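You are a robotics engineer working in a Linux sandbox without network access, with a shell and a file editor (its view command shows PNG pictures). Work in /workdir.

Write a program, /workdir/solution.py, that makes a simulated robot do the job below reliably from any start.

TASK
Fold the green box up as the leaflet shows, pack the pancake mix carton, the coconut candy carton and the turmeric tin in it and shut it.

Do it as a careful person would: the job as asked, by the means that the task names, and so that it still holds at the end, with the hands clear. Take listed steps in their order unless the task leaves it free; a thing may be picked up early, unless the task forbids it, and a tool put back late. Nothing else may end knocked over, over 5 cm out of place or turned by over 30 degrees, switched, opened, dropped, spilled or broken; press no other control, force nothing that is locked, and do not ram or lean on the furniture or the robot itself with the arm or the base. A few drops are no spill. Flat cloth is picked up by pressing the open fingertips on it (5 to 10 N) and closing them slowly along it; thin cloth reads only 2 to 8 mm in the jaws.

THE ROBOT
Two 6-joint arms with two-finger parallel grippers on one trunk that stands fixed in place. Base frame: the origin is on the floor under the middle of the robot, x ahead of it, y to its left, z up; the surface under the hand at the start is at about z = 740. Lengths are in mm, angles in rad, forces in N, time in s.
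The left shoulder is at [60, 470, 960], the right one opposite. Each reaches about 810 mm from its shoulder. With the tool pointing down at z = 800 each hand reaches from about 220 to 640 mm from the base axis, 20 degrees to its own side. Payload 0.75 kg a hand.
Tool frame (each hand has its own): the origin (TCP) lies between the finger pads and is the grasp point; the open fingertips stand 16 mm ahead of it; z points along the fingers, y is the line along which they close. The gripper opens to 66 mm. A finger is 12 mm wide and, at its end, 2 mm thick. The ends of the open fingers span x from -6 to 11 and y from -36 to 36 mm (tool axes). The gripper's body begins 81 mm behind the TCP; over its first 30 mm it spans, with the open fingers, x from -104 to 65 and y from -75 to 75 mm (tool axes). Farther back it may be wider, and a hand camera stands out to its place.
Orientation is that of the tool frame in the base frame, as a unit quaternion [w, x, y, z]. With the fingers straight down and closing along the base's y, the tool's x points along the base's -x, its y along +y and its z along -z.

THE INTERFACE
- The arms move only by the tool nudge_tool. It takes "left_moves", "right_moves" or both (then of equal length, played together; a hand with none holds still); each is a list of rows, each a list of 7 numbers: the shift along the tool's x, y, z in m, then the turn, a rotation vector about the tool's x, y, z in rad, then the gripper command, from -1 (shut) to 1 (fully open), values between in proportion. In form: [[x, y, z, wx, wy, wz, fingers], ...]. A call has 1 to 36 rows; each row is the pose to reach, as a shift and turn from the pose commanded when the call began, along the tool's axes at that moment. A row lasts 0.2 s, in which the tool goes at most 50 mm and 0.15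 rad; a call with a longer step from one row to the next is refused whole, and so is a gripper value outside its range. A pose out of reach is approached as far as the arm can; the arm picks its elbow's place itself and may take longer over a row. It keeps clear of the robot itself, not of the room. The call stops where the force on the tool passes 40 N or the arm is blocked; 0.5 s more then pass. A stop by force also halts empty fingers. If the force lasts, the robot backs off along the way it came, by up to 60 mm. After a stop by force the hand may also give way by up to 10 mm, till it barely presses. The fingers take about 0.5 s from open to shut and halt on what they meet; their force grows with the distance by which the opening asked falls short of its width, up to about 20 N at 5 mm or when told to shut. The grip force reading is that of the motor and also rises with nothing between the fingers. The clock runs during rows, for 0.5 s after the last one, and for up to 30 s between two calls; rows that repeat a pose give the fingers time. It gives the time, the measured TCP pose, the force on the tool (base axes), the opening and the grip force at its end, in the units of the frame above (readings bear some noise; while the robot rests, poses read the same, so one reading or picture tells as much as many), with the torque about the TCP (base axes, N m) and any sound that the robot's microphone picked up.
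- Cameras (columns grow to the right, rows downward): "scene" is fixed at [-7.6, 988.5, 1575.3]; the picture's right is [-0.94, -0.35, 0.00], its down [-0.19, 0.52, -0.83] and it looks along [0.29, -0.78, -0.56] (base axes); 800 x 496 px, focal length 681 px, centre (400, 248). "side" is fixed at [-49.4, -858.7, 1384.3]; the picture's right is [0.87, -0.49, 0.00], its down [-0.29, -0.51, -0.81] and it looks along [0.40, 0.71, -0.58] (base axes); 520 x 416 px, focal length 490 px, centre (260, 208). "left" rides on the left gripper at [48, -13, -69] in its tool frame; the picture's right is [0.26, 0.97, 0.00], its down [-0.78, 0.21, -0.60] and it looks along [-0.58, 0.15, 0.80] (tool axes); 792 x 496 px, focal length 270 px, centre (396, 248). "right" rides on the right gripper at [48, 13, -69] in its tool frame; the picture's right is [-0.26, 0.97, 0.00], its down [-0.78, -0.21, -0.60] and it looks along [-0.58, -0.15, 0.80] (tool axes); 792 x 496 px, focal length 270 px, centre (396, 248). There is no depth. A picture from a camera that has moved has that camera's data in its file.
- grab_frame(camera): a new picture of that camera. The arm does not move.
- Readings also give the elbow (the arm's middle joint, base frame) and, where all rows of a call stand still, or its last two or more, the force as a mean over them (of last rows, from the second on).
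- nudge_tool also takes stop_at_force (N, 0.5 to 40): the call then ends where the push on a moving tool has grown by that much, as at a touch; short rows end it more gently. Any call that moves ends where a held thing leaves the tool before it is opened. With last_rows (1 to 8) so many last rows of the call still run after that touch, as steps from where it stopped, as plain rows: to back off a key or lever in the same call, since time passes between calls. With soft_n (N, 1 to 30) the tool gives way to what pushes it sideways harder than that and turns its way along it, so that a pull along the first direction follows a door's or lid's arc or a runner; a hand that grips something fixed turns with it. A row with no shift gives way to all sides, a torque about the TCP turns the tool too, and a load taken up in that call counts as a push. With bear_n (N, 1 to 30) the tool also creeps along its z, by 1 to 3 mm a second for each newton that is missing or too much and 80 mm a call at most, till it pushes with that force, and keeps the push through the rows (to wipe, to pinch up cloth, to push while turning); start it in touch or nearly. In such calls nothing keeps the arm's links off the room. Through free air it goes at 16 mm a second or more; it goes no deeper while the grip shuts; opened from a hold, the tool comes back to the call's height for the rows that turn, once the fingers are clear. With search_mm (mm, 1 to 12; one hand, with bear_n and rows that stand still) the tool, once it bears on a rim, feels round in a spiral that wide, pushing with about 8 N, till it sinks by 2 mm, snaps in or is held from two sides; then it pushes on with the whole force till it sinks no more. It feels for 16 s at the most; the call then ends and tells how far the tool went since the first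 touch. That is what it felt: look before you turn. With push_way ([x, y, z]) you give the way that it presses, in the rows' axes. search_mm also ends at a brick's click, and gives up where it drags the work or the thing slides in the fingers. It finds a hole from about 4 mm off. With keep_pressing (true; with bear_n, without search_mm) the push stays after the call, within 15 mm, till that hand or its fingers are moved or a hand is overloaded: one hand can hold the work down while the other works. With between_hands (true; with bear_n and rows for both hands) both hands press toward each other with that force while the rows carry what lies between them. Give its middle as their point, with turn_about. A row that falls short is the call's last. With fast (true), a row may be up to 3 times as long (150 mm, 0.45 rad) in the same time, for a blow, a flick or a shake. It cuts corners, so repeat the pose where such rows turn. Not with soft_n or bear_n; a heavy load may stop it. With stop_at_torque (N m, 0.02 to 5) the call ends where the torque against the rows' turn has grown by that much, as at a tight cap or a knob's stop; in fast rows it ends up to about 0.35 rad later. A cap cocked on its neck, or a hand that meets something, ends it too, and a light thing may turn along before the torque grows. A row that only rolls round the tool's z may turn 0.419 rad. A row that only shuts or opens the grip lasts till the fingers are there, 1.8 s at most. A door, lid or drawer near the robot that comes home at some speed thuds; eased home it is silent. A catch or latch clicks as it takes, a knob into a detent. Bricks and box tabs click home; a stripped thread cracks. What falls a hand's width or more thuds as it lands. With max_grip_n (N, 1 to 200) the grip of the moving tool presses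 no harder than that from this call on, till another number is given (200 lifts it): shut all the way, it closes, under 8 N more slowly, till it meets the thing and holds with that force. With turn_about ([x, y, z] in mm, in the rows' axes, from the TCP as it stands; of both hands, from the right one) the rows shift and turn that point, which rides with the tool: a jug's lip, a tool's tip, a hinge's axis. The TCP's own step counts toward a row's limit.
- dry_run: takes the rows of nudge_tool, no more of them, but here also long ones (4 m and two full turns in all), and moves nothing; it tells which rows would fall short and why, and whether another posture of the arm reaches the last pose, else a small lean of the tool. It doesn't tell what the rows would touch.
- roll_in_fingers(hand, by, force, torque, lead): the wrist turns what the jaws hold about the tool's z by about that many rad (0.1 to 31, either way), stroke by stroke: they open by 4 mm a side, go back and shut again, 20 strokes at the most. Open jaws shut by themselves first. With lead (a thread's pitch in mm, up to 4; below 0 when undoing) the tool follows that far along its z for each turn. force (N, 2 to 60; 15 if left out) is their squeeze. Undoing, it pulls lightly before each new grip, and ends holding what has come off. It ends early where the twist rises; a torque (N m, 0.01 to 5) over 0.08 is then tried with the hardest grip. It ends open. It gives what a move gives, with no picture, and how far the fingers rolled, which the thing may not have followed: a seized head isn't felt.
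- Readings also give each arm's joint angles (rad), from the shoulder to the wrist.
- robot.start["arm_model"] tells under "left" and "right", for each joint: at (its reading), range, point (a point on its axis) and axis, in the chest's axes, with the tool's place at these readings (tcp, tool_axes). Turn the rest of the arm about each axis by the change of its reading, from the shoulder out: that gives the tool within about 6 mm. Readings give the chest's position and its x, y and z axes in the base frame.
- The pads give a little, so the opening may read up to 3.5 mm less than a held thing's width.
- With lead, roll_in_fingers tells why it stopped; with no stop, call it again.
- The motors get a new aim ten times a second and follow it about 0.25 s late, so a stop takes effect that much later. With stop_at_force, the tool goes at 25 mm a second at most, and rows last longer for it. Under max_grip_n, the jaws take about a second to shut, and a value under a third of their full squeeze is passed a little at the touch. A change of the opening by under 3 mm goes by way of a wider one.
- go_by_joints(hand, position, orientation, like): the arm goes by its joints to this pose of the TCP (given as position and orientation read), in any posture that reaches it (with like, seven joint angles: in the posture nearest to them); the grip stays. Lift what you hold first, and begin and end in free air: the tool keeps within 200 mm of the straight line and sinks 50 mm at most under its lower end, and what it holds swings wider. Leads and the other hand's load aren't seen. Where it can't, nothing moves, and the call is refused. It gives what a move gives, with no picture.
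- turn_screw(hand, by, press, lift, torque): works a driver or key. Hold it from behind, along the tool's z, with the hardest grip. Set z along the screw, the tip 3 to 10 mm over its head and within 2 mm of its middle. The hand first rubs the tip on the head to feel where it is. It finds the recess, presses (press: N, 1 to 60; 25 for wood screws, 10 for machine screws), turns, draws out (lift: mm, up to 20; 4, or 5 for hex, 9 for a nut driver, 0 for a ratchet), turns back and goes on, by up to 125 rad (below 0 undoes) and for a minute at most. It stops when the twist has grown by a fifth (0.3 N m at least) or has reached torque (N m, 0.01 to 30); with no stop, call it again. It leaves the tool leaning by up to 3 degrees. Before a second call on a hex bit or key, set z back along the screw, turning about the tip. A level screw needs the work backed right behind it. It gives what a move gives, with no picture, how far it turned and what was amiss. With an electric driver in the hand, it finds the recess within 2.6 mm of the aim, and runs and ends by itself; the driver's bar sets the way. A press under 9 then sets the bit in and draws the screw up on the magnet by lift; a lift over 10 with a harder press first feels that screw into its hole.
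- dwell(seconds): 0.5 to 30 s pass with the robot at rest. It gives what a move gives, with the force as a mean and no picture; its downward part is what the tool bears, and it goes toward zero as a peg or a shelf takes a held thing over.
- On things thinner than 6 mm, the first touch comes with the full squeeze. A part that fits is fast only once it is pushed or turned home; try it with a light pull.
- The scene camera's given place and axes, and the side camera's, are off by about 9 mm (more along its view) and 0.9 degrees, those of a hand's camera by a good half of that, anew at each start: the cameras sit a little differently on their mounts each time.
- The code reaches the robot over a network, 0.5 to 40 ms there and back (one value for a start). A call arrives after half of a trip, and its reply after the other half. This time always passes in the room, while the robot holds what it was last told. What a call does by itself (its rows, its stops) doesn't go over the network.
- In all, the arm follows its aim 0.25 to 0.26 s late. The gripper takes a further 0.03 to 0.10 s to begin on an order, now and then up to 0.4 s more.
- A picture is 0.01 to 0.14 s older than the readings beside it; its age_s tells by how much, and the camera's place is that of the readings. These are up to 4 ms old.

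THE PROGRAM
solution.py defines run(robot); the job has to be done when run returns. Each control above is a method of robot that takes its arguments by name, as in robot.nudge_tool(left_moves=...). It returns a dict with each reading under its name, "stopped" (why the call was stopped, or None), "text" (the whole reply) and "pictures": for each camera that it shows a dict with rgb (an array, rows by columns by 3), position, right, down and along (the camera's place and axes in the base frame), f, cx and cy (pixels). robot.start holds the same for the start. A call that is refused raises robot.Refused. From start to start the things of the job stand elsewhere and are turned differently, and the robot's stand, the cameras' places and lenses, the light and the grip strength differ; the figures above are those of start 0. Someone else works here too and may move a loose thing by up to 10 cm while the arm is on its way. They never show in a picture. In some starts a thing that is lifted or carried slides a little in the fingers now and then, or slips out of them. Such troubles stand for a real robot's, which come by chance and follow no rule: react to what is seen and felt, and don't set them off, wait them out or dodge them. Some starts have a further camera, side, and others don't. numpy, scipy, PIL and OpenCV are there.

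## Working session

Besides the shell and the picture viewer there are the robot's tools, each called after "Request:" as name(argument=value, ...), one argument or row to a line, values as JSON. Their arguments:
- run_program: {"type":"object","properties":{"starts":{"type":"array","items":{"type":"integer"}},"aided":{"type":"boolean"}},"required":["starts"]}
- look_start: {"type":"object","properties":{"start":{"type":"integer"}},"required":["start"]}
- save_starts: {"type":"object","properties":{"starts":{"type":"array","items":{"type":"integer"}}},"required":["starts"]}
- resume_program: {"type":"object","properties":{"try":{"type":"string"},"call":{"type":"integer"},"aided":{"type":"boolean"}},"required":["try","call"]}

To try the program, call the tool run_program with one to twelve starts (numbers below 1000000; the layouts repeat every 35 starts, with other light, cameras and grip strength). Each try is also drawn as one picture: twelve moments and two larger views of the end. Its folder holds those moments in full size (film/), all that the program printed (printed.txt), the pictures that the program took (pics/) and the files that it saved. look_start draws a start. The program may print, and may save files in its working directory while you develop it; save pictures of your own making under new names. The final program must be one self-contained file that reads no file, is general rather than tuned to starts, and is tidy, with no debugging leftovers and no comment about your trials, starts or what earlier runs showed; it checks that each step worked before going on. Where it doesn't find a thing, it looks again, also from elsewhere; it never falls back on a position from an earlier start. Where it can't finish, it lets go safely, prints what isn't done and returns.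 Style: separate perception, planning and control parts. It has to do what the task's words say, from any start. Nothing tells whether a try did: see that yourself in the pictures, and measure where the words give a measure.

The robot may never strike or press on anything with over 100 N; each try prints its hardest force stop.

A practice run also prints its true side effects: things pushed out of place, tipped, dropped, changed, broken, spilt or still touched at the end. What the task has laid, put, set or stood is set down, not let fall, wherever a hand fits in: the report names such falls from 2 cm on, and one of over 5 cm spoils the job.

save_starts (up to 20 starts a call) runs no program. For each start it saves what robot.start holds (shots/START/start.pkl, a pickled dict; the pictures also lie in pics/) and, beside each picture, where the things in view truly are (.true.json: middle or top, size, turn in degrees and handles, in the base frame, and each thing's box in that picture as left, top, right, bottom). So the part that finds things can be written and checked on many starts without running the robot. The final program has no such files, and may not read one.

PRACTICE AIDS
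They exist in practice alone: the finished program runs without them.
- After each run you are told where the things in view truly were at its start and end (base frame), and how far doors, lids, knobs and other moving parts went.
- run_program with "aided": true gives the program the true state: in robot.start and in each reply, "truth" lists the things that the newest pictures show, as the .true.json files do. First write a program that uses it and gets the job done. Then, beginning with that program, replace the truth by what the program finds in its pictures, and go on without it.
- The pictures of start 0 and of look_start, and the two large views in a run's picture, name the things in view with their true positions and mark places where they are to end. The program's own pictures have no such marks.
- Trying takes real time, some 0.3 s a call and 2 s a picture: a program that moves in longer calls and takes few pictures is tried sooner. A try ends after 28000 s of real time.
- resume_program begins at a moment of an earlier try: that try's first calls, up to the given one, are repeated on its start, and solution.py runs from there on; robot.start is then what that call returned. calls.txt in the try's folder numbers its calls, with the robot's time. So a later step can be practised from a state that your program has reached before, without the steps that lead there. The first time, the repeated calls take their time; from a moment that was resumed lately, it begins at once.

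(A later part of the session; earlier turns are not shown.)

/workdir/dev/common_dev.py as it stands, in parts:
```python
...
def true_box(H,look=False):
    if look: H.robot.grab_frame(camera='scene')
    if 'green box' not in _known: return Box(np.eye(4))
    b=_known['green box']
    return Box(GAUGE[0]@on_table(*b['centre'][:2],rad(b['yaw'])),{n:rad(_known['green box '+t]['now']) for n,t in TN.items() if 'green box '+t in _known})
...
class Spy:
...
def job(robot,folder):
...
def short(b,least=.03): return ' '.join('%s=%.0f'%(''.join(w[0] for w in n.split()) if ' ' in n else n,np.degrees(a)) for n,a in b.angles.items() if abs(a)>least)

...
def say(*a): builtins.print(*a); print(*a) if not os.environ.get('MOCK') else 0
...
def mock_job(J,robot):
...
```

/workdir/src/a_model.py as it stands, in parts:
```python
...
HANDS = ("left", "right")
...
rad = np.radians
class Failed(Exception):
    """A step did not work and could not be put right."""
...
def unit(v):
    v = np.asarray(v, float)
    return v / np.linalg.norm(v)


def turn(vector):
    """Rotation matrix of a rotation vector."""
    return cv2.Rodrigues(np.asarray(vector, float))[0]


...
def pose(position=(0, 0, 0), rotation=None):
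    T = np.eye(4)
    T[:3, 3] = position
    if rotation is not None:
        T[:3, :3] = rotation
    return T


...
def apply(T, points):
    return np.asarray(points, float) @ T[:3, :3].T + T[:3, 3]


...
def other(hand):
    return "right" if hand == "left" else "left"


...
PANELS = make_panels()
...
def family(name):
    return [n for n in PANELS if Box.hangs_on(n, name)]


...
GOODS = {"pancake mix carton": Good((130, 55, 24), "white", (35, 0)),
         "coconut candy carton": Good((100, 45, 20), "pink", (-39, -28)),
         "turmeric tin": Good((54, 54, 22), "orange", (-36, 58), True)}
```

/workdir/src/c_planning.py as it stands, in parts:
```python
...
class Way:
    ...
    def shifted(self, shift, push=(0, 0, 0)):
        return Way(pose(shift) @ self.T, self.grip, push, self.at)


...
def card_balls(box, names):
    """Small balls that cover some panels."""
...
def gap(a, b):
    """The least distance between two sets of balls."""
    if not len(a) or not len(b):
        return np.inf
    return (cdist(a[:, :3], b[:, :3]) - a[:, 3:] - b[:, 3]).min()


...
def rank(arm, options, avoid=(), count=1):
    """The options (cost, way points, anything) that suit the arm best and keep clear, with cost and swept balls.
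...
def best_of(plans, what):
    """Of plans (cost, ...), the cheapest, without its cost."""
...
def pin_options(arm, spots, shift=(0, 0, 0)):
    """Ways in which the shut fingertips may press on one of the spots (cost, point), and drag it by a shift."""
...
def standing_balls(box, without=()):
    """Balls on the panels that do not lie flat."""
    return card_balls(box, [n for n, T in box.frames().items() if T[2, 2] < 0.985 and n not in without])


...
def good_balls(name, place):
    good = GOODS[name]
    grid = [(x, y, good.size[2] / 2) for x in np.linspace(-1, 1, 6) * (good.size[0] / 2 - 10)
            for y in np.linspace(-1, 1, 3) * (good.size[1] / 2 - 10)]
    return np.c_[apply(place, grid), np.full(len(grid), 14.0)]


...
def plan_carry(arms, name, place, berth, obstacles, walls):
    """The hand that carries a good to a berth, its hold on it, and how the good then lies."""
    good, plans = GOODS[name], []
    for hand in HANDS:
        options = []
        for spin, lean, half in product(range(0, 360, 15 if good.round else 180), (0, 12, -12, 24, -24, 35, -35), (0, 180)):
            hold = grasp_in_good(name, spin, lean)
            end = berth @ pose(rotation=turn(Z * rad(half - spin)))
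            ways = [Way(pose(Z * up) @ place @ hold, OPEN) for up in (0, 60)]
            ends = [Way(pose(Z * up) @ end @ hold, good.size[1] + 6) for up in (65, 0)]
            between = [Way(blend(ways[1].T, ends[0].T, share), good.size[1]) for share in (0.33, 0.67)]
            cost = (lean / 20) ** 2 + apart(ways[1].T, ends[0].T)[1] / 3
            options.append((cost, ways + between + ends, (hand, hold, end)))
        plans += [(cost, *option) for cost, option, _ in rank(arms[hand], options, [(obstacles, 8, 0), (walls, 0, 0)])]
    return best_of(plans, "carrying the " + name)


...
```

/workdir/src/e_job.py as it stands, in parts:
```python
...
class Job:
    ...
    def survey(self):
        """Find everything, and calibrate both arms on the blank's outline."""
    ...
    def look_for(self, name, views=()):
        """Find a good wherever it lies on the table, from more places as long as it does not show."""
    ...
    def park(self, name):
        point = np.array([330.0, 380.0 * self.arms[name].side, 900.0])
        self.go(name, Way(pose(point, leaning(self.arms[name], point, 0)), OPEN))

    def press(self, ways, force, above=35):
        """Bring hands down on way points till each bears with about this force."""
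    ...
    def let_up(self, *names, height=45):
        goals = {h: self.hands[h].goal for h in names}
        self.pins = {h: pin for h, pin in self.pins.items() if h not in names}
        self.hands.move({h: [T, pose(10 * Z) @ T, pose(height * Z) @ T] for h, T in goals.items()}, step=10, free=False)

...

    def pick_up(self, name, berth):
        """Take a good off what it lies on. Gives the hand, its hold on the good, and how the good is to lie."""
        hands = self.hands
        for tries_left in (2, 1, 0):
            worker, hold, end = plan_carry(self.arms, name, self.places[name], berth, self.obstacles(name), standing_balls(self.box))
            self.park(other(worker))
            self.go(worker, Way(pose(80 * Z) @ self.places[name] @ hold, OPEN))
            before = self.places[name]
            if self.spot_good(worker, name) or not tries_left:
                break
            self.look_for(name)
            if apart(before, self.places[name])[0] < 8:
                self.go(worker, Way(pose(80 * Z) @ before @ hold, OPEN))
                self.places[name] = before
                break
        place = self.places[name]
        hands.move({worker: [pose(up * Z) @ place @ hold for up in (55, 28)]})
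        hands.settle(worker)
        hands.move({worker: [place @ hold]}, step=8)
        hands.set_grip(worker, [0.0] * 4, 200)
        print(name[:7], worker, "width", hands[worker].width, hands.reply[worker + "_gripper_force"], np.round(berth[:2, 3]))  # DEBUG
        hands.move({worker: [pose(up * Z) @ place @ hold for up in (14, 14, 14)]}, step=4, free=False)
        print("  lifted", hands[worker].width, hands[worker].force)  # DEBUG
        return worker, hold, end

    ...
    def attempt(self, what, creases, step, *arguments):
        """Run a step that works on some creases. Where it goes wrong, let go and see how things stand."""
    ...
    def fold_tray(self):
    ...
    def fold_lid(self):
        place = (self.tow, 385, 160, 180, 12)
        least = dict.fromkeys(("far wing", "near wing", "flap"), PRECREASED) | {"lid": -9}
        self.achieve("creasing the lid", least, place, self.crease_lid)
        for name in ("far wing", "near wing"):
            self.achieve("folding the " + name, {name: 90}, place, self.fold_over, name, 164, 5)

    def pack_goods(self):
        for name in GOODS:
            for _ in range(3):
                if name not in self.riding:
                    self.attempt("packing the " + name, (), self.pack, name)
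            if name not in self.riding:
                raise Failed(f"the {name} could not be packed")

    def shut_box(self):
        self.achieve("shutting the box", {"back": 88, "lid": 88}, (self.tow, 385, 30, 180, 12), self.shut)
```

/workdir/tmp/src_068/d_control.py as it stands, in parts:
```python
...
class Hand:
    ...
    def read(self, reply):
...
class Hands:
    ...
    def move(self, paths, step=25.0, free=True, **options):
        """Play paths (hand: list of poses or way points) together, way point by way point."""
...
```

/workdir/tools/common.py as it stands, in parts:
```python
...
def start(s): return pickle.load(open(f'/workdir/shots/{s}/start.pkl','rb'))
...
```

```bash
cd /workdir; awk '$2>1000 && $2<1022' runs/068_start12/calls.txt; python3 - <<'E'
def sub(f,a,b):
    s=open(f).read(); assert s.count(a)==1,(f,a[:60],s.count(a)); open(f,'w').write(s.replace(a,b))
P,J,M='src/c_planning.py','src/e_job.py','src/a_model.py'
sub(P,'''    return best_of(plans, "carrying the " + name)
''','''    return best_of(plans, "carrying the " + name) if plans else None


def plan_fetch(arms, name, place, obstacles):
    """The hand that slides a good some way toward the robot by its top, its way point there, and the shift."""
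    plans, top = [], apply(place, (0, 0, GOODS[name].size[2]))
    for hand, heading in product(HANDS, (0, 30, -30)):
        shift = 65 * turn(Z * rad(heading)) @ unit((arms[hand].shoulder - top) * (1, 1, 0))
        if gap(np.vstack([good_balls(name, pose(share * shift) @ place) for share in (0.5, 1)]), obstacles) > 15:
            options = pin_options(arms[hand], [(abs(heading) / 20, top)], shift)
            plans += [(cost, hand, way, shift) for cost, way, _ in rank(arms[hand], options, [(obstacles, 10, 0)])]
    return best_of(plans, "reaching the " + name)
''')
sub(P,'''and how the good then lies."""
    good, plans''','''and how the good then lies; or None."""
    good, plans''')
sub(J,'''    def pick_up(self, name, berth):''','''    def fetch(self, name):
        """Slide a good that lies too far off toward the robot."""
        obstacles = np.vstack([self.obstacles(name), card_balls(self.box, PANELS)])
        worker, way, shift = plan_fetch(self.arms, name, self.places[name], obstacles)
        self.park(other(worker))
        push = self.press({worker: way}, 9)[worker]
        self.hands.move({worker: [way.shifted(shift, -Z * push)]}, step=8, free=False)
        self.hands[worker].aim = self.hands[worker].q
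        self.let_up(worker)
        self.look_for(name)

    def plan_pick(self, name, berth):
        """How to carry a good, which is first brought within reach if need be."""
        for tries_left in (2, 1, 0):
            plan = plan_carry(self.arms, name, self.places[name], berth, self.obstacles(name), standing_balls(self.box))
            if plan:
                return plan
            if tries_left:
                self.fetch(name)
        raise Failed(f"no arm posture was found for carrying the {name}")

    def pick_up(self, name, berth):''')
sub(J,'''            worker, hold, end = plan_carry(self.arms, name, self.places[name], berth, self.obstacles(name), standing_balls(self.box))
''','''            worker, hold, end = self.plan_pick(name, berth)
''')
E
cat > dev/e31.py <<'E'
def run(robot):
    resumed=robot.start['t']>5
    J=job(robot,'066_start12') if resumed else Job(Spy(robot)); H=J.hands
    try:
        if resumed:
            J.attempt('shut',family('back'),J.shut)
        else:
            mock_job(J,robot) if os.environ.get('MOCK') else J.survey()
            J.fold_tray(); J.fold_lid(); J.pack_goods(); J.shut_box()
    except Failed as e: say('FAIL',e)
    say('END t%.0f'%H.reply['t'],short(true_box(H)))
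E
cat >> dev/common_dev.py <<'E'
    def fetched(s,n,views=()): s.places[n]=pose(-65*X)@s.places[n]
    Job.look_for=fetched
E
tools/build.sh dev/common_dev.py dev/e31.py; cd tmp; for L in 6 12; do LAYOUT=$L START=1 N=900 python3 ../tools/mock.py 2>&1| grep -E "plan|== lid|FAIL|Trouble|END|Error|line" | cut -c1-150 | tr '\n' ';' ; echo; done
```

```text
650 1000.5 s nudge_tool
651 1001.9 s nudge_tool
652 1004.6 s nudge_tool
653 1006.2 s nudge_tool
654 1008.5 s nudge_tool
655 1008.6 s grab_frame
656 1008.6 s grab_frame
657 1008.7 s grab_frame
658 1008.7 s grab_frame
659 1009.8 s nudge_tool
660 1012.8 s nudge_tool
661 1014.2 s nudge_tool
662 1015.6 s nudge_tool
663 1016.3 s nudge_tool
664 1016.3 s grab_frame
665 1016.4 s grab_frame
666 1016.5 s grab_frame
667 1019.1 s nudge_tool
668 1020.5 s nudge_tool
669 1021.8 s nudge_tool
670 1021.8 s grab_frame
  plan carrying the turmeric tin 0.0;  plan sliding the blank 0.2;  plan sliding the blank 0.1;  plan the far side 10.3;  plan the near side 14.4;  plan sliding the blank 0.1;  plan sliding the blank 0.1;  plan the near front ear 0.3;  plan the far front ear 3.2;  plan holding the box 1.9;  plan the near back ear 0.5;  plan the far back ear 6.0;  plan holding the box 3.0;  plan the front wall 0.0;  plan holding the box 1.3;  plan lifting the lid 1.4;  plan holding the box 1.3;  plan the far wing 0.5;  plan the near wing 0.3;  plan the flap 0.0;  plan the far wing 9.0;  plan the near wing 7.2;  plan reaching the pancake mix carton 0.1;  plan reaching the pancake mix carton 0.1;Trouble with packing the pancake mix carton: no arm posture was found for carrying the pancake mix carton;  plan reaching the pancake mix carton 0.1;  plan reaching the pancake mix carton 0.9;Trouble with packing the pancake mix carton: no arm posture was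 found for carrying the pancake mix carton;  plan reaching the pancake mix carton 1.7;  plan reaching the pancake mix carton 16.4;Trouble with packing the pancake mix carton: no arm posture was found for carrying the pancake mix carton;FAIL the pancake mix carton could not be packed;END t0 ;
  plan sliding the blank 0.1;  plan sliding the blank 0.8;  plan the far side 9.8;  plan the near side 14.2;  plan sliding the blank 0.1;  plan sliding the blank 0.1;  plan the near front ear 0.7;  plan the far front ear 0.8;  plan holding the box 3.3;  plan the near back ear 0.9;  plan the far back ear 2.6;  plan holding the box 3.0;  plan the front wall 0.0;  plan holding the box 1.3;  plan lifting the lid 1.0;  plan holding the box 1.3;  plan the far wing 0.0;  plan the near wing 0.5;  plan the flap 0.0;  plan the far wing 8.3;  plan the near wing 7.5;  plan carrying the pancake mix carton 9.6;  plan carrying the coconut candy carton 1.0;  plan carrying the turmeric tin 0.5;  plan raising the lid 4.6;  plan raising the lid 0.0;  plan holding the box 3.8;== lid 10 -1 0 -1 [ 35. -25.  27.] [-0.17 -0.62 -0.77];  plan tucking the flap in 0.7;END t0 ;
```

```bash
cd /workdir; ls; wc -l src/* dev/common_dev.py dev/e31.py solution.py; cat dev/e31.py
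```

```text
dev
pics
runs
shots
solution.py
src
start0
tmp
tools
      0 src/__pycache__
    320 src/a_model.py
    442 src/b_perception.py
    620 src/c_planning.py
    223 src/d_control.py
    815 src/e_job.py
    180 dev/common_dev.py
     11 dev/e31.py
   2611 solution.py
   5222 total
def run(robot):
    resumed=robot.start['t']>5
    J=job(robot,'066_start12') if resumed else Job(Spy(robot)); H=J.hands
    try:
        if resumed:
            J.attempt('shut',family('back'),J.shut)
        else:
            mock_job(J,robot) if os.environ.get('MOCK') else J.survey()
            J.fold_tray(); J.fold_lid(); J.pack_goods(); J.shut_box()
    except Failed as e: say('FAIL',e)
    say('END t%.0f'%H.reply['t'],short(true_box(H)))wc: src/__pycache__: Is a directory
```

```bash
cd /workdir; cat src/e_job.py
```

```text
# =====================================================================================
# CONTROL: the job
# =====================================================================================

class Job:
    def __init__(self, robot):
        self.hands = Hands(robot)
        self.arms = {h: self.hands[h].arm for h in HANDS}
        self.cameras = [name for name in robot.start["pictures"] if name not in HANDS]
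        self.box = self.leaflet = self.table = self.table_edge = None
        self.places, self.riding, self.pins, self.loose = {}, {}, {}, {}

    def obstacles(self, without=None, leaflet=True):
        """Balls on the leaflet and on the goods that lie about."""
        goods = [good_balls(n, T) for n, T in self.places.items() if n != without and n not in self.riding]
        return np.vstack([np.zeros((0, 4)), *goods] + ([leaflet_balls(self.leaflet)] if leaflet and self.leaflet is not None else []))

    def look_from(self, left, right):
        poses = {"left": looking_pose(1, *left), "right": looking_pose(-1, *right)}
        self.hands.move({h: [T, T] for h, T in poses.items()}, step=45)
        return [self.hands.look(h) for h in HANDS]

    def survey(self):
        """Find everything, and calibrate both arms on the blank's outline."""
        hands = self.hands
        calibrations = [hands[h].calibration for h in HANDS]
        first = [hands.look(h) for h in HANDS]
        high = first + [view for look in HIGH_LOOKS for view in self.look_from(look, look)]
        fixed = [hands.look(camera) for camera in self.cameras]
        place = find_blank(high + fixed)
        if place is None:
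            raise Failed("the green box was not found")
        low = [view for looks in zip(INNER_LOOKS, OUTER_LOOKS) for view in self.look_from(*looks)]
        hands.move({"left": [looking_pose(1, *OUTER_LOOKS[-1])]}, step=45)
        low += [view for looks in list(zip(OUTER_LOOKS, INNER_LOOKS))[::-1] for view in self.look_from(*looks)]
        box, _, _ = fit_box(high, Box(place), shift=25, reaches=(40, 30, 20, 12, 8, 5), calibrations=calibrations)
        self.box, agreeing, _ = fit_box(high + low, box, shift=25, reaches=(30, 20, 12, 8, 5, 3, 3), calibrations=calibrations)
        fit_box(fixed, self.box, shift=0.01, reaches=(20, 12, 8, 5, 3))
        hands.mounts = {camera: view.camera for camera, view in zip(self.cameras, fixed)}
        views = high + low + fixed
        self.leaflet, self.table_edge = find_leaflet(high + fixed), find_table_edge(high + fixed)
        self.table = find_table(views)
        if self.leaflet is not None:
            x, y = apply(inverse(self.leaflet), np.dstack([GRID, np.zeros(GRID.shape[:2])]))[..., :2].transpose(2, 0, 1)
            self.table &= (x < 0) | (np.abs(y) > 215)
        print("survey", agreeing, np.round(self.box.place[:2, 3]), "edge", self.table_edge, "leaflet", np.round(self.leaflet[:2, 3]))  # DEBUG
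        for name in GOODS:
            self.look_for(name, views)
        for hand in HANDS[::-1]:
            self.park(hand)

    def look_over(self, look=HIGH_LOOKS[1]):
        """Pictures of the whole table, with both hands high up and out of the way."""
        for h in HANDS[::-1]:
            self.go(h, Way(looking_pose(self.arms[h].side, *look), OPEN))
        return [self.hands.look(camera) for camera in (*HANDS, *self.cameras)]

    def look_for(self, name, views=()):
        """Find a good wherever it lies on the table, from more places as long as it does not show."""
        views = list(views)
        for look in (None, *HIGH_LOOKS[::-1], OUTER_LOOKS[-1]):
            views += self.look_over(look) if look else []
            place = find_good(views, name, self.table) if views else None
            if place is not None:
                self.places[name] = place
                return
        raise Failed(f"the {name} was not found")

    def expect(self, name, usual, low=None, high=None):
        """Take a crease to stand at its usual degrees. With a range, the next look measures it."""
        self.box = self.box.folded({name: rad(usual)})
        if high is not None:
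            self.loose[name] = (low, high)

    def locate(self, views=(), cameras=None):
        """Bring the model of the box up to date, with new pictures of all cameras that see anything."""
        cameras = [h for h in HANDS if h not in self.pins] + self.cameras if cameras is None else cameras
        views = [*views, *map(self.hands.look, cameras)]
        loose, self.loose = self.loose, {}
        self.keep("see", views, dict(guess=(self.box.place, self.box.angles), loose=loose, pins=list(self.pins)))  # DEBUG
        box = track_box(views, self.box, loose, 4 if self.pins else 9)
        print("  misfit %.3f" % misfit(views, box))  # DEBUG
        if misfit(views, box) > 0.04:
            box = min(box, track_box(views, search_place(views, self.box), loose, 9), key=lambda b: misfit(views, b))
        shift, self.box = apart(self.box.place, box.place)[0], box
        for name in self.riding:
            self.places[name] = box.place @ self.riding[name]
        if self.pins and shift > 25:
            raise Failed("the box has moved")

    def inspect(self, worker, stance):
        """Locate the box from where a hand is and also from aside, so that even a slight lift of a panel shows."""
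        hands = self.hands
        here, views = Way(hands[worker].goal, OPEN), [hands.look(worker)]
        obstacles = np.vstack([self.obstacles(), standing_balls(self.box), hands.balls(other(worker))])
        glance = plan_glance(self.arms[worker], self.box, stance, obstacles)
        if glance:
            self.go(worker, glance)
        self.locate(views)
        if glance:
            self.go(worker, here)

    def workplace(self, x, y, yaw, margin):
        """A place for the box near the wanted one, well on the table and clear of the leaflet."""
        place = on_table(max(x, self.table_edge + 70), y, rad(yaw))
        return place if self.leaflet is None else clear_of_leaflet(self.box, place, self.leaflet, margin)

    def make_room(self, target):
        for name in sorted(GOODS, key=lambda name: -abs(self.places[name][1, 3])):
            if in_the_way(name, self.places[name], self.box, target):
                self.carry(name, free_spot(name, self.places[name], self.box, target, self.table, self.table_edge, self.obstacles(name)))

    def angle(self, name):
        """How far a crease is folded, in degrees. The two creases of the wall's top count as one."""
        return np.degrees(self.box.angles[name] + (self.box.angles["inner"] if name == "top" else 0))

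    def go(self, name, way):
        self.hands.go(name, way, np.vstack([self.obstacles(), standing_balls(self.box)]))

    def park(self, name):
        point = np.array([330.0, 380.0 * self.arms[name].side, 900.0])
        self.go(name, Way(pose(point, leaning(self.arms[name], point, 0)), OPEN))

    def press(self, ways, force, above=35):
        """Bring hands down on way points till each bears with about this force."""
        for h, way in ways.items():
            self.go(h, way.shifted(above * Z))
            self.pins[h] = (way, force, 0.6 * force)
        self.hands.move({h: [w.shifted(8 * Z)] for h, w in ways.items()}, step=9, free=False)
        self.hands.move({h: [w.shifted(0 * Z, -Z * share * force) for share in (0, 0.3, 0.6)] for h, w in ways.items()}, step=6, free=False)
        self.keep_pressing()
        return {h: self.pins[h][2] for h in ways}

    def keep_pressing(self):
        """Put right the force of the hands that hold something down."""
        for _ in range(4):
            ways = {}
            for h, (way, force, push) in self.pins.items():
                missing = force - self.hands[h].force[2]
                if abs(missing) > 3.5:
                    push = max(push + np.clip(0.8 * missing, -8, 8), 0.4 * force)
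                    self.pins[h], ways[h] = (way, force, push), [way.shifted(0 * Z, -Z * push)]
            if not ways:
                break
            self.hands.move(ways, free=False)

    def let_up(self, *names, height=45):
        goals = {h: self.hands[h].goal for h in names}
        self.pins = {h: pin for h, pin in self.pins.items() if h not in names}
        self.hands.move({h: [T, pose(10 * Z) @ T, pose(height * Z) @ T] for h, T in goals.items()}, step=10, free=False)

    def drag(self, place):
        """Slide the blank to a place with a hand at each end of its floor."""
        plans = plan_drag(self.arms, self.box, place, self.table_edge, self.obstacles())
        spots, plans = {h: (0, plans[h][0], CARD) for h in HANDS}, {h: plans[h][1] for h in HANDS}
        push = self.press(plans, 14)
        hands = self.hands
        first = {h: hands[h].pose[:3, 3] for h in HANDS}
        shifts = {h: [apply(blend(self.box.place, place, share), spot) - apply(self.box.place, spot)
                      for share in np.linspace(0.125, 1, 8)] for h, spot in spots.items()}
        hands.move({h: [plans[h].shifted(s, -Z * push[h]) for s in shifts[h]] for h in HANDS}, step=8, free=False)
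        lead = dict.fromkeys(HANDS, 0 * Z)
        for _ in range(3):
            short = {h: (shifts[h][-1] - hands[h].pose[:3, 3] + first[h]) * (1, 1, 0) for h in HANDS}

            if max(map(np.linalg.norm, short.values())) < 3:
                break
            lead = {h: lead[h] + short[h] for h in HANDS}
            hands.move({h: [plans[h].shifted(shifts[h][-1] + lead[h], -Z * push[h])] for h in HANDS}, step=5, free=False)
        for hand in (hands[h] for h in HANDS):
            hand.aim = hand.q
        self.let_up(*HANDS)
        self.box = Box(place, self.box.angles)
        self.locate()

    def touch_down(self, name, way):
        """Lower a hand toward a way point in small steps, till it rests lightly on what lies about there."""
        hands, hand = self.hands, self.hands[name]
        hands.move({name: [way.shifted(10 * Z), way.shifted(5 * Z)]}, step=4, free=False)
        free, lowest, unmoved = hand.force[2], hand.pose[2, 3], 0
        for height in np.arange(3.8, -18, -1.2):
            hands.move({name: [way.shifted(height * Z)]}, free=False)
            unmoved = (unmoved + 1) * (hand.pose[2, 3] > lowest - 0.4)
            lowest = hand.pose[2, 3]
            eased = 1.5 * unmoved * (lowest < way.T[2, 3] + 2.5)

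            if unmoved and hand.force[2] > free + 7 - eased:
                break

    def raise_end(self, stance):
        """Lift the lid's end of the blank by friction on its edge, so that it comes to rest a little off the table."""
        hands, hand = self.hands, self.hands["right"]
        hands.move({"right": [stance.way(stance.OUTER, stance.length + 14, 9, SCOOP)]}, max_grip_n=200)
        hands.settle("right")
        self.touch_down("right", stance.way(stance.OUTER, stance.length + 14, -CARD / 2, SCOOP))
        hands.set_grip("right", [0.0] * 6, 4)
        self.report("edge w%.0f" % hand.width, "right", stance)  # DEBUG
        first = stance.place(hand.pose, stance.OUTER, hand.width)[1]
        hand.restart_from(holding_way(stance, 0, first - 7, -9))
        ways = [holding_way(stance, 0, first - low, -7) for low in (5, 3, 3)]
        radius, width = stance.length + 13 - (OPEN - hand.width) / 2, hand.width
        ways += [edge_way(stance, a, radius, first, width) for a in (0.2, 0.6, 1.2, 2, 3.5, 5.5, 8, 11, 14, 17, 20, 23, 23, 23)]
        hands.move({"right": ways}, step=13, free=False, slew=0.008, max_grip_n=5)
        self.report("raised w%.0f" % hand.width, "right", stance)  # DEBUG
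        hands.move({"right": [edge_way(stance, a, radius, first, width) for a in (23, 23, 18, 13, 9)]}, step=13, free=False, max_grip_n=5)
        self.report("lowered w%.0f" % hand.width, "right", stance)  # DEBUG
        hands.set_grip("right", [OPEN] * 2, 200)
        hands.move({"right": [stance.way(stance.OUTER, stance.length + 14, 62, SCOOP)]}, step=15, free=False)
        self.expect("lid", 3, 0, 16)

    def bend_lid(self, stance, angle):
        """Get a fingertip under the lid's end and fold it up well beyond where it is to rest."""
        hands = self.hands
        out, up = stance.edge(angle)
        low = max(up - 16, 2.5)
        hands.move({"right": [stance.way(stance.OUTER, out + 14, low + rise, RAMP) for rise in (20, 0)]}, step=12, free=False)
        hands.settle("right")
        hands.move({"right": [stance.way(stance.OUTER, out - 22, low, RAMP)]}, step=6, free=False)
        self.report("under", "right", stance)  # DEBUG
        hands.move({"right": bending_ways(stance, np.linspace(angle + 4, LID_SET, 12))}, step=20, free=False)
        hands.dwell(4)
        self.report("up", "right", stance)  # DEBUG
        ways = bending_ways(stance, np.linspace(LID_SET, 0.4 * LID_SET, 6))
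        hands.move({"right": ways + [ways[-1].shifted(stance.frame[:3, :3] @ (45, 0, 20))]}, step=20, free=False)
        self.expect("lid", 35, 0, 50)

    def crease_lid(self):
        """Fold the lid up some way, and crease its wings and its flap while they are in the air."""
        stance, swept = plan_precrease(self.arms, self.box, "lid", self.obstacles())
        lid = card_balls(self.box.folded({"lid": rad(LID_SET)}), family("lid"))
        pin = plan_pin(self.arms["left"], self.box, [(0, 128), (0, 136)], [(swept, 16, 0), (lid, 8, 0), (standing_balls(self.box), 4, 0), (self.obstacles(), 15, 0)])
        self.park("left")
        self.go("right", stance.way(stance.OUTER, stance.length + 14, 30, SCOOP))
        self.press({"left": pin}, 20)
        self.locate()
        for _ in range(7):
            if self.angle("lid") > 25:
                break
            if self.angle("lid") > 2:
                self.bend_lid(stance.on(self.box), self.angle("lid"))
            else:
                self.raise_end(stance.on(self.box))
            self.inspect("right", stance)
        else:
            raise Failed("the lid could not be lifted")
        for name in ("far wing", "near wing", "flap"):
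            for _ in range(2):
                if self.angle(name) < PRECREASED and self.angle("lid") > 10:
                    self.turn_pinched(name, *((108, 1) if name == "flap" else (88, self.angle("lid"))))
                    self.locate()
        self.let_up("left")
        self.locate()

    def turn_pinched(self, name, final, lid):
        """Pinch a wing or the flap of the raised lid and turn it to some degrees, while the lid comes to some others."""
        hands, first = self.hands, (self.angle(name), self.angle("lid"))
        hold = plan_pinch(self.arms, self.box, name, np.linspace(first, (final, lid), 5), np.vstack([self.obstacles(), hands.balls("left")]))
        start = pinching_ways(self.box, name, *hold, [first], 36.0)[0]
        self.go("right", start.shifted(-(95 if "wing" in name else 55) * start.T[:3, 2]))
        hands.move({"right": [start]}, step=12)
        hands.settle("right")
        hands.set_grip("right", [0.0] * 3, 200)
        print(" pinched", name, hold, hands["right"].width, short(true_box(hands)))  # DEBUG
< truncated lines 266-529 >
...d.pose, 0)), np.round(stance.across(hand.force)))  # DEBUG
            if hand.width < 12.5:
                break
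        else:
            raise Failed("the inner wall is stuck on the floor")
        up = min(up - 2, stance.place(hand.pose, stance.MIDDLE)[1] + 4)
        for push in (14, 22, 29):
            if hand.force[2] < 25:
                hands.move({"left": [pinch(up, 0, (0, -push))] * 6}, free=False)
                print("pushed", hand.force, short(true_box(hands))[:32])  # DEBUG
        hands.move({"left": [pinch(up, width) for width in (0, 14, 20, 30)]}, free=False)

    def fix_tabs(self, stance):
        """Work the inner wall's tabs into their slots, till both are heard to click home."""
        for _ in range(4):
            self.snap_tabs(stance)
            self.let_up("left", height=55)
            self.press({"left": wall_hold(self.box, 0, 0.0, True)}, 27)
            self.hands.dwell(2)
            print("seated", short(true_box(self.hands))[:32])  # DEBUG
            self.let_up("left")
            if self.hands.heard.count("click") >= 2:
                return
            self.go("left", stance.way(stance.MIDDLE, -14, 75, 0, 44.0))
            self.hands.move({"left": [stance.way(stance.MIDDLE, -14, 35, 0, 44.0)]}, step=10, free=False)
        raise Failed("the tabs did not click home")

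    def spot_good(self, worker, name):
        """Measure a good's place with one hand's camera. Gives whether it plainly lies about where it was thought."""
        view, guess = self.hands.look(worker), self.places[name]
        place, sharpness = fit_good([view], name, guess, guess[2, 3] - TABLE_Z)
        print("  spot", name[:7], np.round(place[:2, 3] - guess[:2, 3]), round(sharpness, 2))  # DEBUG
        self.keep("spot", [view], (name, guess))  # DEBUG
        if sharpness < GOODS[name].plain or apart(place, guess)[0] > 25:
            return False
        self.places[name] = pose(place[:3, 3], guess[:3, :3]) if GOODS[name].round else place
        return True

    def fetch(self, name):
        """Slide a good that lies too far off toward the robot."""
        obstacles = np.vstack([self.obstacles(name), card_balls(self.box, PANELS)])
        worker, way, shift = plan_fetch(self.arms, name, self.places[name], obstacles)
        self.park(other(worker))
        push = self.press({worker: way}, 9)[worker]
        self.hands.move({worker: [way.shifted(shift, -Z * push)]}, step=8, free=False)
        self.hands[worker].aim = self.hands[worker].q
        self.let_up(worker)
        self.look_for(name)

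    def plan_pick(self, name, berth):
        """How to carry a good, which is first brought within reach if need be."""
        for tries_left in (2, 1, 0):
            plan = plan_carry(self.arms, name, self.places[name], berth, self.obstacles(name), standing_balls(self.box))
            if plan:
                return plan
            if tries_left:
                self.fetch(name)
        raise Failed(f"no arm posture was found for carrying the {name}")

    def pick_up(self, name, berth):
        """Take a good off what it lies on. Gives the hand, its hold on the good, and how the good is to lie."""
        hands = self.hands
        for tries_left in (2, 1, 0):
            worker, hold, end = self.plan_pick(name, berth)
            self.park(other(worker))
            self.go(worker, Way(pose(80 * Z) @ self.places[name] @ hold, OPEN))
            before = self.places[name]
            if self.spot_good(worker, name) or not tries_left:
                break
            self.look_for(name)
            if apart(before, self.places[name])[0] < 8:
                self.go(worker, Way(pose(80 * Z) @ before @ hold, OPEN))
                self.places[name] = before
                break
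        place = self.places[name]
        hands.move({worker: [pose(up * Z) @ place @ hold for up in (55, 28)]})
        hands.settle(worker)
        hands.move({worker: [place @ hold]}, step=8)
        hands.set_grip(worker, [0.0] * 4, 200)
        print(name[:7], worker, "width", hands[worker].width, hands.reply[worker + "_gripper_force"], np.round(berth[:2, 3]))  # DEBUG
        hands.move({worker: [pose(up * Z) @ place @ hold for up in (14, 14, 14)]}, step=4, free=False)
        print("  lifted", hands[worker].width, hands[worker].force)  # DEBUG
        return worker, hold, end

    def carry(self, name, berth):
        """Pick a good up and set it down on a berth. One that slips out is looked for and taken again."""
        hands, width = self.hands, GOODS[name].size[1]
        for _ in range(5):
            worker, hold, end = self.pick_up(name, berth)
            height = TABLE_Z + carrying_height(self.places[name], end, np.vstack([self.obstacles(name, False), standing_balls(self.box)]))
            ways = [pose((*T[:2, 3], height), T[:3, :3]) @ hold for T in (self.places[name], end)]
            for path, step in ((ways[:1], 15), (ways, 20), ([pose(12 * Z) @ end @ hold], 10)):
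                if abs(hands[worker].width - width + 1) < 5:
                    hands.move({worker: path}, step=step, free=False)
                    hands.settle(worker)
                    print("  carried", hands[worker].width, hands[worker].force)  # DEBUG
            if abs(hands[worker].width - width + 1) < 5:
                hands.move({worker: [pose(-1 * Z) @ end @ hold]}, step=4, free=False)
                hands.set_grip(worker, [width + 7] * 3, 200)
                self.let_up(worker, height=60)
                hands.move({worker: [Way(pose(80 * Z) @ end @ hold, OPEN)] * 3})
                self.places[name] = end
                self.spot_good(worker, name)
                return
            hands.set_grip(worker, [OPEN] * 2, 200)
            self.let_up(worker)
            self.look_for(name)
        raise Failed(f"the {name} could not be carried")

    def pack(self, name):
        self.carry(name, self.box.place @ GOODS[name].berth)
        self.locate()
        if in_the_box(name, self.places[name], self.box):
            self.riding[name] = inverse(self.box.place) @ self.places[name]

    def tow(self, place):
        """Pull the box to a place by its front wall."""
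        hands = self.hands
        self.park("right")
        self.go("left", wall_hold(self.box, -45, OPEN))
        self.locate()
        self.go("left", wall_hold(self.box, -20, 34.0))
        hands.move({"left": [wall_hold(self.box, 20, 34.0)]}, step=12)
        hands.set_grip("left", [0.0] * 3, 200)
        there = Box(place, self.box.angles)
        hands.move({"left": [wall_hold(there, 19, 0.0)]}, step=12, free=False)
        hands.set_grip("left", [34.0] * 2, 200)
        self.let_up("left", height=60)
        self.box = there
        self.locate()

    def lid_note(self, tag):  # DEBUG
        b = true_box(self.hands, True); S = Stance(b, "back", 0, 0, 1)  # DEBUG
        tips = {h: [np.round(apply(inverse(S.frame) @ self.hands[h].pose, (4, s * self.hands[h].width / 2, 16))[[0, 2]]).tolist() for s in (1, -1)] for h in HANDS}  # DEBUG
        print(tag, [round(np.degrees(b.angles[n])) for n in ("back", "lid", "flap", "near wing", "far wing")], np.round(b.place[:2, 3]), round(np.degrees(yaw_of(b.place))), tips, [np.round(S.across(self.hands[h].force)).tolist() for h in HANDS])  # DEBUG

    def lift_lid(self, stance):
        """Raise the back wall by the flap, till it stays well up."""
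        hands, flap = self.hands, self.angle("flap")
        start = lifting_ways(stance, flap, [0], 34.0)[0]
        self.go("right", start.shifted(-45 * start.T[:3, 2]))
        hands.move({"right": [start]}, step=12)
        hands.set_grip("right", [0.0] * 3, 200)
        self.lid_note("pinched w%.1f" % hands["right"].width)  # DEBUG
        hands.move({"right": lifting_ways(stance, flap, np.linspace(0, LID_LIFTED, 12))}, step=18, free=False)
        hands.dwell(3)
        self.lid_note("lifted w%.1f" % hands["right"].width)  # DEBUG
        back = lifting_ways(stance, flap, np.linspace(LID_LIFTED, 40, 5))
        free = Way(back[-1].T, 40.0)
        hands.move({"right": back + [free, free, free.shifted(-50 * free.T[:3, 2])]}, step=18, free=False)
        self.expect("back", 33, 0, 60)
        self.expect("lid", self.angle("lid"), 0, 35)
        self.locate()

    def raise_back(self):
        """With the left hand holding the box down, bring the back wall upright. Leaves the right hand bracing it."""
        hands = self.hands
        lifting, pushing, pin = plan_lid(self.arms, self.box, self.obstacles())
        print("== lid", lifting.lean, lifting.flip, pushing.lean, pushing.flip, np.round(apply(inverse(self.box.place) @ pin.T, pin.at)), np.round(pin.T[:3, 2], 2))  # DEBUG
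        self.park("right")
        self.press({"left": pin}, 17)
        self.expect("lid", self.angle("lid"), max(self.angle("lid") - 10, 0), self.angle("lid") + 10)
        self.locate()
        if self.angle("back") + self.angle("lid") < 28:
            self.lift_lid(lifting.on(self.box))
        self.lid_note("rest")  # DEBUG
        stance = pushing.on(self.box)
        ways = pushing_ways(stance, self.angle("back") + self.angle("lid") - 10)
        self.go("right", ways[0].shifted(-30 * ways[0].T[:3, 2]))
        hands.move({"right": ways[:6]}, step=15, free=False, max_grip_n=200)
        self.lid_note("pushed")  # DEBUG
        for way in ways[6:]:
            hands.move({"right": [way]}, step=8, free=False)
            self.lid_note("pushed")  # DEBUG
        hands.dwell(3)
        hands.move({"right": [leaning_way(stance)]}, step=5, free=False)
        self.lid_note("leaning")  # DEBUG
        self.pins, away = {}, -self.box.place[:3, 1]
        hands.move({"left": [pose(up * Z + out * away - back * pin.T[:3, 2]) @ pin.T
                             for up, back, out in ((0, 0, 0), (6, 15, 0), (10, 70, 0), (10, 70, 90))]}, step=15, free=False)
        self.lid_note("left")  # DEBUG
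        hands.move({"right": [bracing_way(stance)] * 3}, step=3, free=False)
        self.lid_note("braced")  # DEBUG
        self.box = Box(pose(BRACE_LEAD * away) @ self.box.place, self.box.angles)
        self.expect("back", 90)
        self.expect("lid", LID_HELD - 90, 40, 78)
        self.expect("flap", 50, 36, 72)
        self.locate()

    def tuck_flap(self):
        """Fold the flap in behind the front wall and press the lid home."""
        hands = self.hands
        stance = plan_tuck(self.arms, self.box, np.vstack([self.obstacles(), hands.balls("right")]))
        ways = tucking_ways(stance)
        self.go("left", ways[0].shifted(-25 * ways[0].T[:3, 2]))
        for way in ways:
            hands.move({"left": [way]}, step=5, free=False, max_grip_n=200)
            self.lid_note("tuck")  # DEBUG
        for a, push in ((171, 0), (175, 3), (180, 8), (180, 14)):
            hands.move({"left": [stance.way(stance.OUTER, *lid_point(a, 165), 8, OPEN, (0, -push))]}, step=5, free=False)
            self.lid_note("shut")  # DEBUG
        hands.dwell(3)
        self.let_up(*HANDS)
        self.lid_note("end")  # DEBUG

    def shut(self):
        self.raise_back()
        self.tuck_flap()
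        self.expect("lid", 90)
        self.expect("flap", 90)
        self.review(("back", "lid"))

    def withdraw(self):
        """Let go of everything and take both hands up."""
        self.pins = {}
        for h in HANDS:
            hand = self.hands[h]
            hand.grip = min(hand.width + 10, OPEN)
            for _ in range(2):
                try:
                    T = hand.pose
                    rise = max(TABLE_Z + 105 - T[2, 3], 0)
                    self.hands.move({h: [T, T] + [pose(share * (0.7 * rise * Z - 0.3 * rise * T[:3, 2])) @ T for share in (0.2, 1)]},
                                    step=12, free=False, max_grip_n=200)
                    break
                except Failed as trouble:
                    print(f"Withdrawing the {h} hand: {trouble}")

    def review(self, creases):
        """Look at the box from high up, with some creases anywhere in their travel."""
        self.loose = {name: TRAVEL[name.split()[-1]] for name in creases}
        self.locate(self.look_over(), [])

    def attempt(self, what, creases, step, *arguments):
        """Run a step that works on some creases. Where it goes wrong, let go and see how things stand."""
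        try:
            step(*arguments)
        except (Failed, self.hands.robot.Refused) as trouble:
            print(f"Trouble with {what}: {trouble}")
            self.withdraw()
            self.review(creases)
        state(self)  # DEBUG

    def bring_to(self, move, x, y, yaw, margin):
        """Get the box to about a place."""
        target = self.workplace(x, y, yaw, margin)
        for near in ((13, rad(4.5)), (15, rad(6)), (22, rad(8))):
            if np.any(np.greater(apart(self.box.place, target), near)):
                self.attempt("placing the box", (), move, target)

    def achieve(self, what, least, place, step, *arguments):
        """With the box in a place, try a step till some creases are seen to be folded by their least degrees."""
        for tries_left in (3, 2, 1, 0):
            if all(self.angle(name) > degrees - 4 * (3 - tries_left) for name, degrees in least.items()):
                return
            if tries_left:
                self.bring_to(*place)
                self.attempt(what, dict.fromkeys(n for name in least for n in family(name)), step, *arguments)
        raise Failed(f"{what} did not work")

    def fold_tray(self):
        self.make_room(self.workplace(390, 15, 172, 12))
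        for name, margin in (("far side", 14), ("near side", 8)):
            self.achieve("folding the " + name, {name: 87}, (self.drag, 390, 15, 172, margin), self.fold_over, name, 158, 5)
        place = (self.drag, 387, 8, 180, 8)
        for end, final in (("front", 154), ("back", 160)):
            least = {f"{side} {end} ear": EAR_FOLDED for side in ("near", "far")}
            self.achieve(f"folding the {end} ears", least, place, self.fold_ears, end, final)
        self.achieve("folding the front wall", {"front": 84, "top": 170}, place, self.fold_front)

    def fold_lid(self):
        place = (self.tow, 385, 160, 180, 12)
        least = dict.fromkeys(("far wing", "near wing", "flap"), PRECREASED) | {"lid": -9}
        self.achieve("creasing the lid", least, place, self.crease_lid)
        for name in ("far wing", "near wing"):
            self.achieve("folding the " + name, {name: 90}, place, self.fold_over, name, 164, 5)

    def pack_goods(self):
        for name in GOODS:
            for _ in range(3):
                if name not in self.riding:
                    self.attempt("packing the " + name, (), self.pack, name)
            if name not in self.riding:
                raise Failed(f"the {name} could not be packed")

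    def shut_box(self):
        self.achieve("shutting the box", {"back": 88, "lid": 88}, (self.tow, 385, 30, 180, 12), self.shut)
```

Request:
resume_program(
  try="068_start12",
  call=658,
  aided=true,
)

```text
start 12: the program ran to its end; ended at 1102 s after 78 calls; force stops 0; side effects: none; picture: runs/069_start12/film.png
truly, at the start (base frame, mm): green box middle [459.0, 78.0, 741.0], turned -175.0 degrees; pancake mix carton middle [408.0, -432.0, 752.0], turned -172.0 degrees; green box inside top [459.0, 76.0, 743.0], turned -175.0 degrees; coconut candy carton middle [631.0, 349.0, 750.0], turned -27.0 degrees; turmeric tin middle [300.0, 374.0, 751.0], turned -114.0 degrees; green box right back ear middle [353.0, -55.0, 741.0], turned to 0.0 degrees (shut 90.0, open 0.0); green box right lid wing middle [374.0, -176.0, 741.0], turned to 0.0 degrees (shut 90.0, open 0.0); green box back wall middle [470.0, -45.0, 741.0], turned to -0.0 degrees (shut 90.0, open 0.0); green box right front ear middle [330.0, 189.0, 741.0], turned to -0.0 degrees (shut 90.0, open 0.0); green box right side middle [341.0, 67.0, 741.0], turned to 0.0 degrees (shut 90.0, open 0.0); green box lid middle [481.0, -162.0, 741.0], turned to 0.0 degrees (shut 90.0, open 0.0); green box inner wall middle [441.0, 260.0, 741.0], turned to -0.0 degrees (shut 90.0, open 0.0); green box wall top middle [444.0, 230.0, 741.0], turned to -0.0 degrees (shut 90.0, open 0.0); green box front wall middle [447.0, 201.0, 741.0], turned to -0.0 degrees (shut 90.0, open 0.0); green box lid flap middle [492.0, -275.0, 741.0], turned to 0.0 degrees (shut 90.0, open 0.0); green box left back ear middle [588.0, -33.0, 741.0], turned to 0.0 degrees (shut 90.0, open 0.0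)
truly, at the end (base frame, mm): green box middle [391.0, 115.0, 741.0], turned 179.0 degrees; pancake mix carton middle [356.0, 112.0, 755.0], turned 89.0 degrees; green box inside top [390.0, 113.0, 743.0], turned 179.0 degrees; coconut candy carton middle [431.0, 151.0, 753.0], turned -91.0 degrees; turmeric tin middle [426.0, 74.0, 754.0], turned -101.0 degrees; green box lid flap middle [385.0, -129.0, 935.0], turned to 59.1 degrees (shut 90.0, open 0.0); green box wall top middle [393.0, 208.0, 795.0], turned to 90.2 degrees (shut 90.0, open 0.0); green box front wall middle [393.0, 212.0, 768.0], turned to 89.5 degrees (shut 90.0, open 0.0); green box lid middle [386.0, -82.0, 841.0], turned to 23.7 degrees (shut 90.0, open 0.0); green box right lid wing middle [302.0, -66.0, 856.0], turned to 97.8 degrees (shut 90.0, open 0.0); green box right side middle [300.0, 117.0, 768.0], turned to 91.4 degrees (shut 90.0, open 0.0); green box left side middle [481.0, 113.0, 768.0], turned to 91.4 degrees (shut 90.0, open 0.0); green box right back ear middle [327.0, 23.0, 767.0], turned to 90.0 degrees (shut 90.0, open 0.0); green box left back ear middle [450.0, 20.0, 767.0], turned to 89.3 degrees (shut 90.0, open 0.0); green box back wall middle [388.0, -5.0, 755.0], turned to 29.7 degrees (shut 90.0, open 0.0)
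truly, parts that move: green box right back ear turns from 90 (shut) to 0 (open) degrees: 0 at the start, 0 to 115.1 on the way, 90 at the end; green box right lid wing turns from 90 (shut) to 0 (open) degrees: 0 at the start, -0.3 to 165.6 on the way, 97.8 at the end; green box back wall turns from 90 (shut) to 0 (open) degrees: -0 at the start, -2 to 70.3 on the way, 29.7 at the end; green box right front ear turns from 90 (shut) to 0 (open) degrees: -0 at the start, -0 to -0 on the way, -0 at the end; green box right side turns from 90 (shut) to 0 (open) degrees: 0 at the start, 0 to 91.5 on the way, 91.4 at the end; green box lid turns from 90 (shut) to 0 (open) degrees: 0 at the start, -0.2 to 78.7 on the way, 23.7 at the end; green box inner wall turns from 90 (shut) to 0 (open) degrees: -0 at the start, -0 to 110.1 on the way, 89 at the end; green box wall top turns from 90 (shut) to 0 (open) degrees: -0 at the start, -0 to 96.2 on the way, 90.2 at the end
END t1102 front=90 top=90 inner=89 back=30 lid=24 flap=59 ns=91 nbe=90 nw=98 fs=91 fbe=89 fw=100
```

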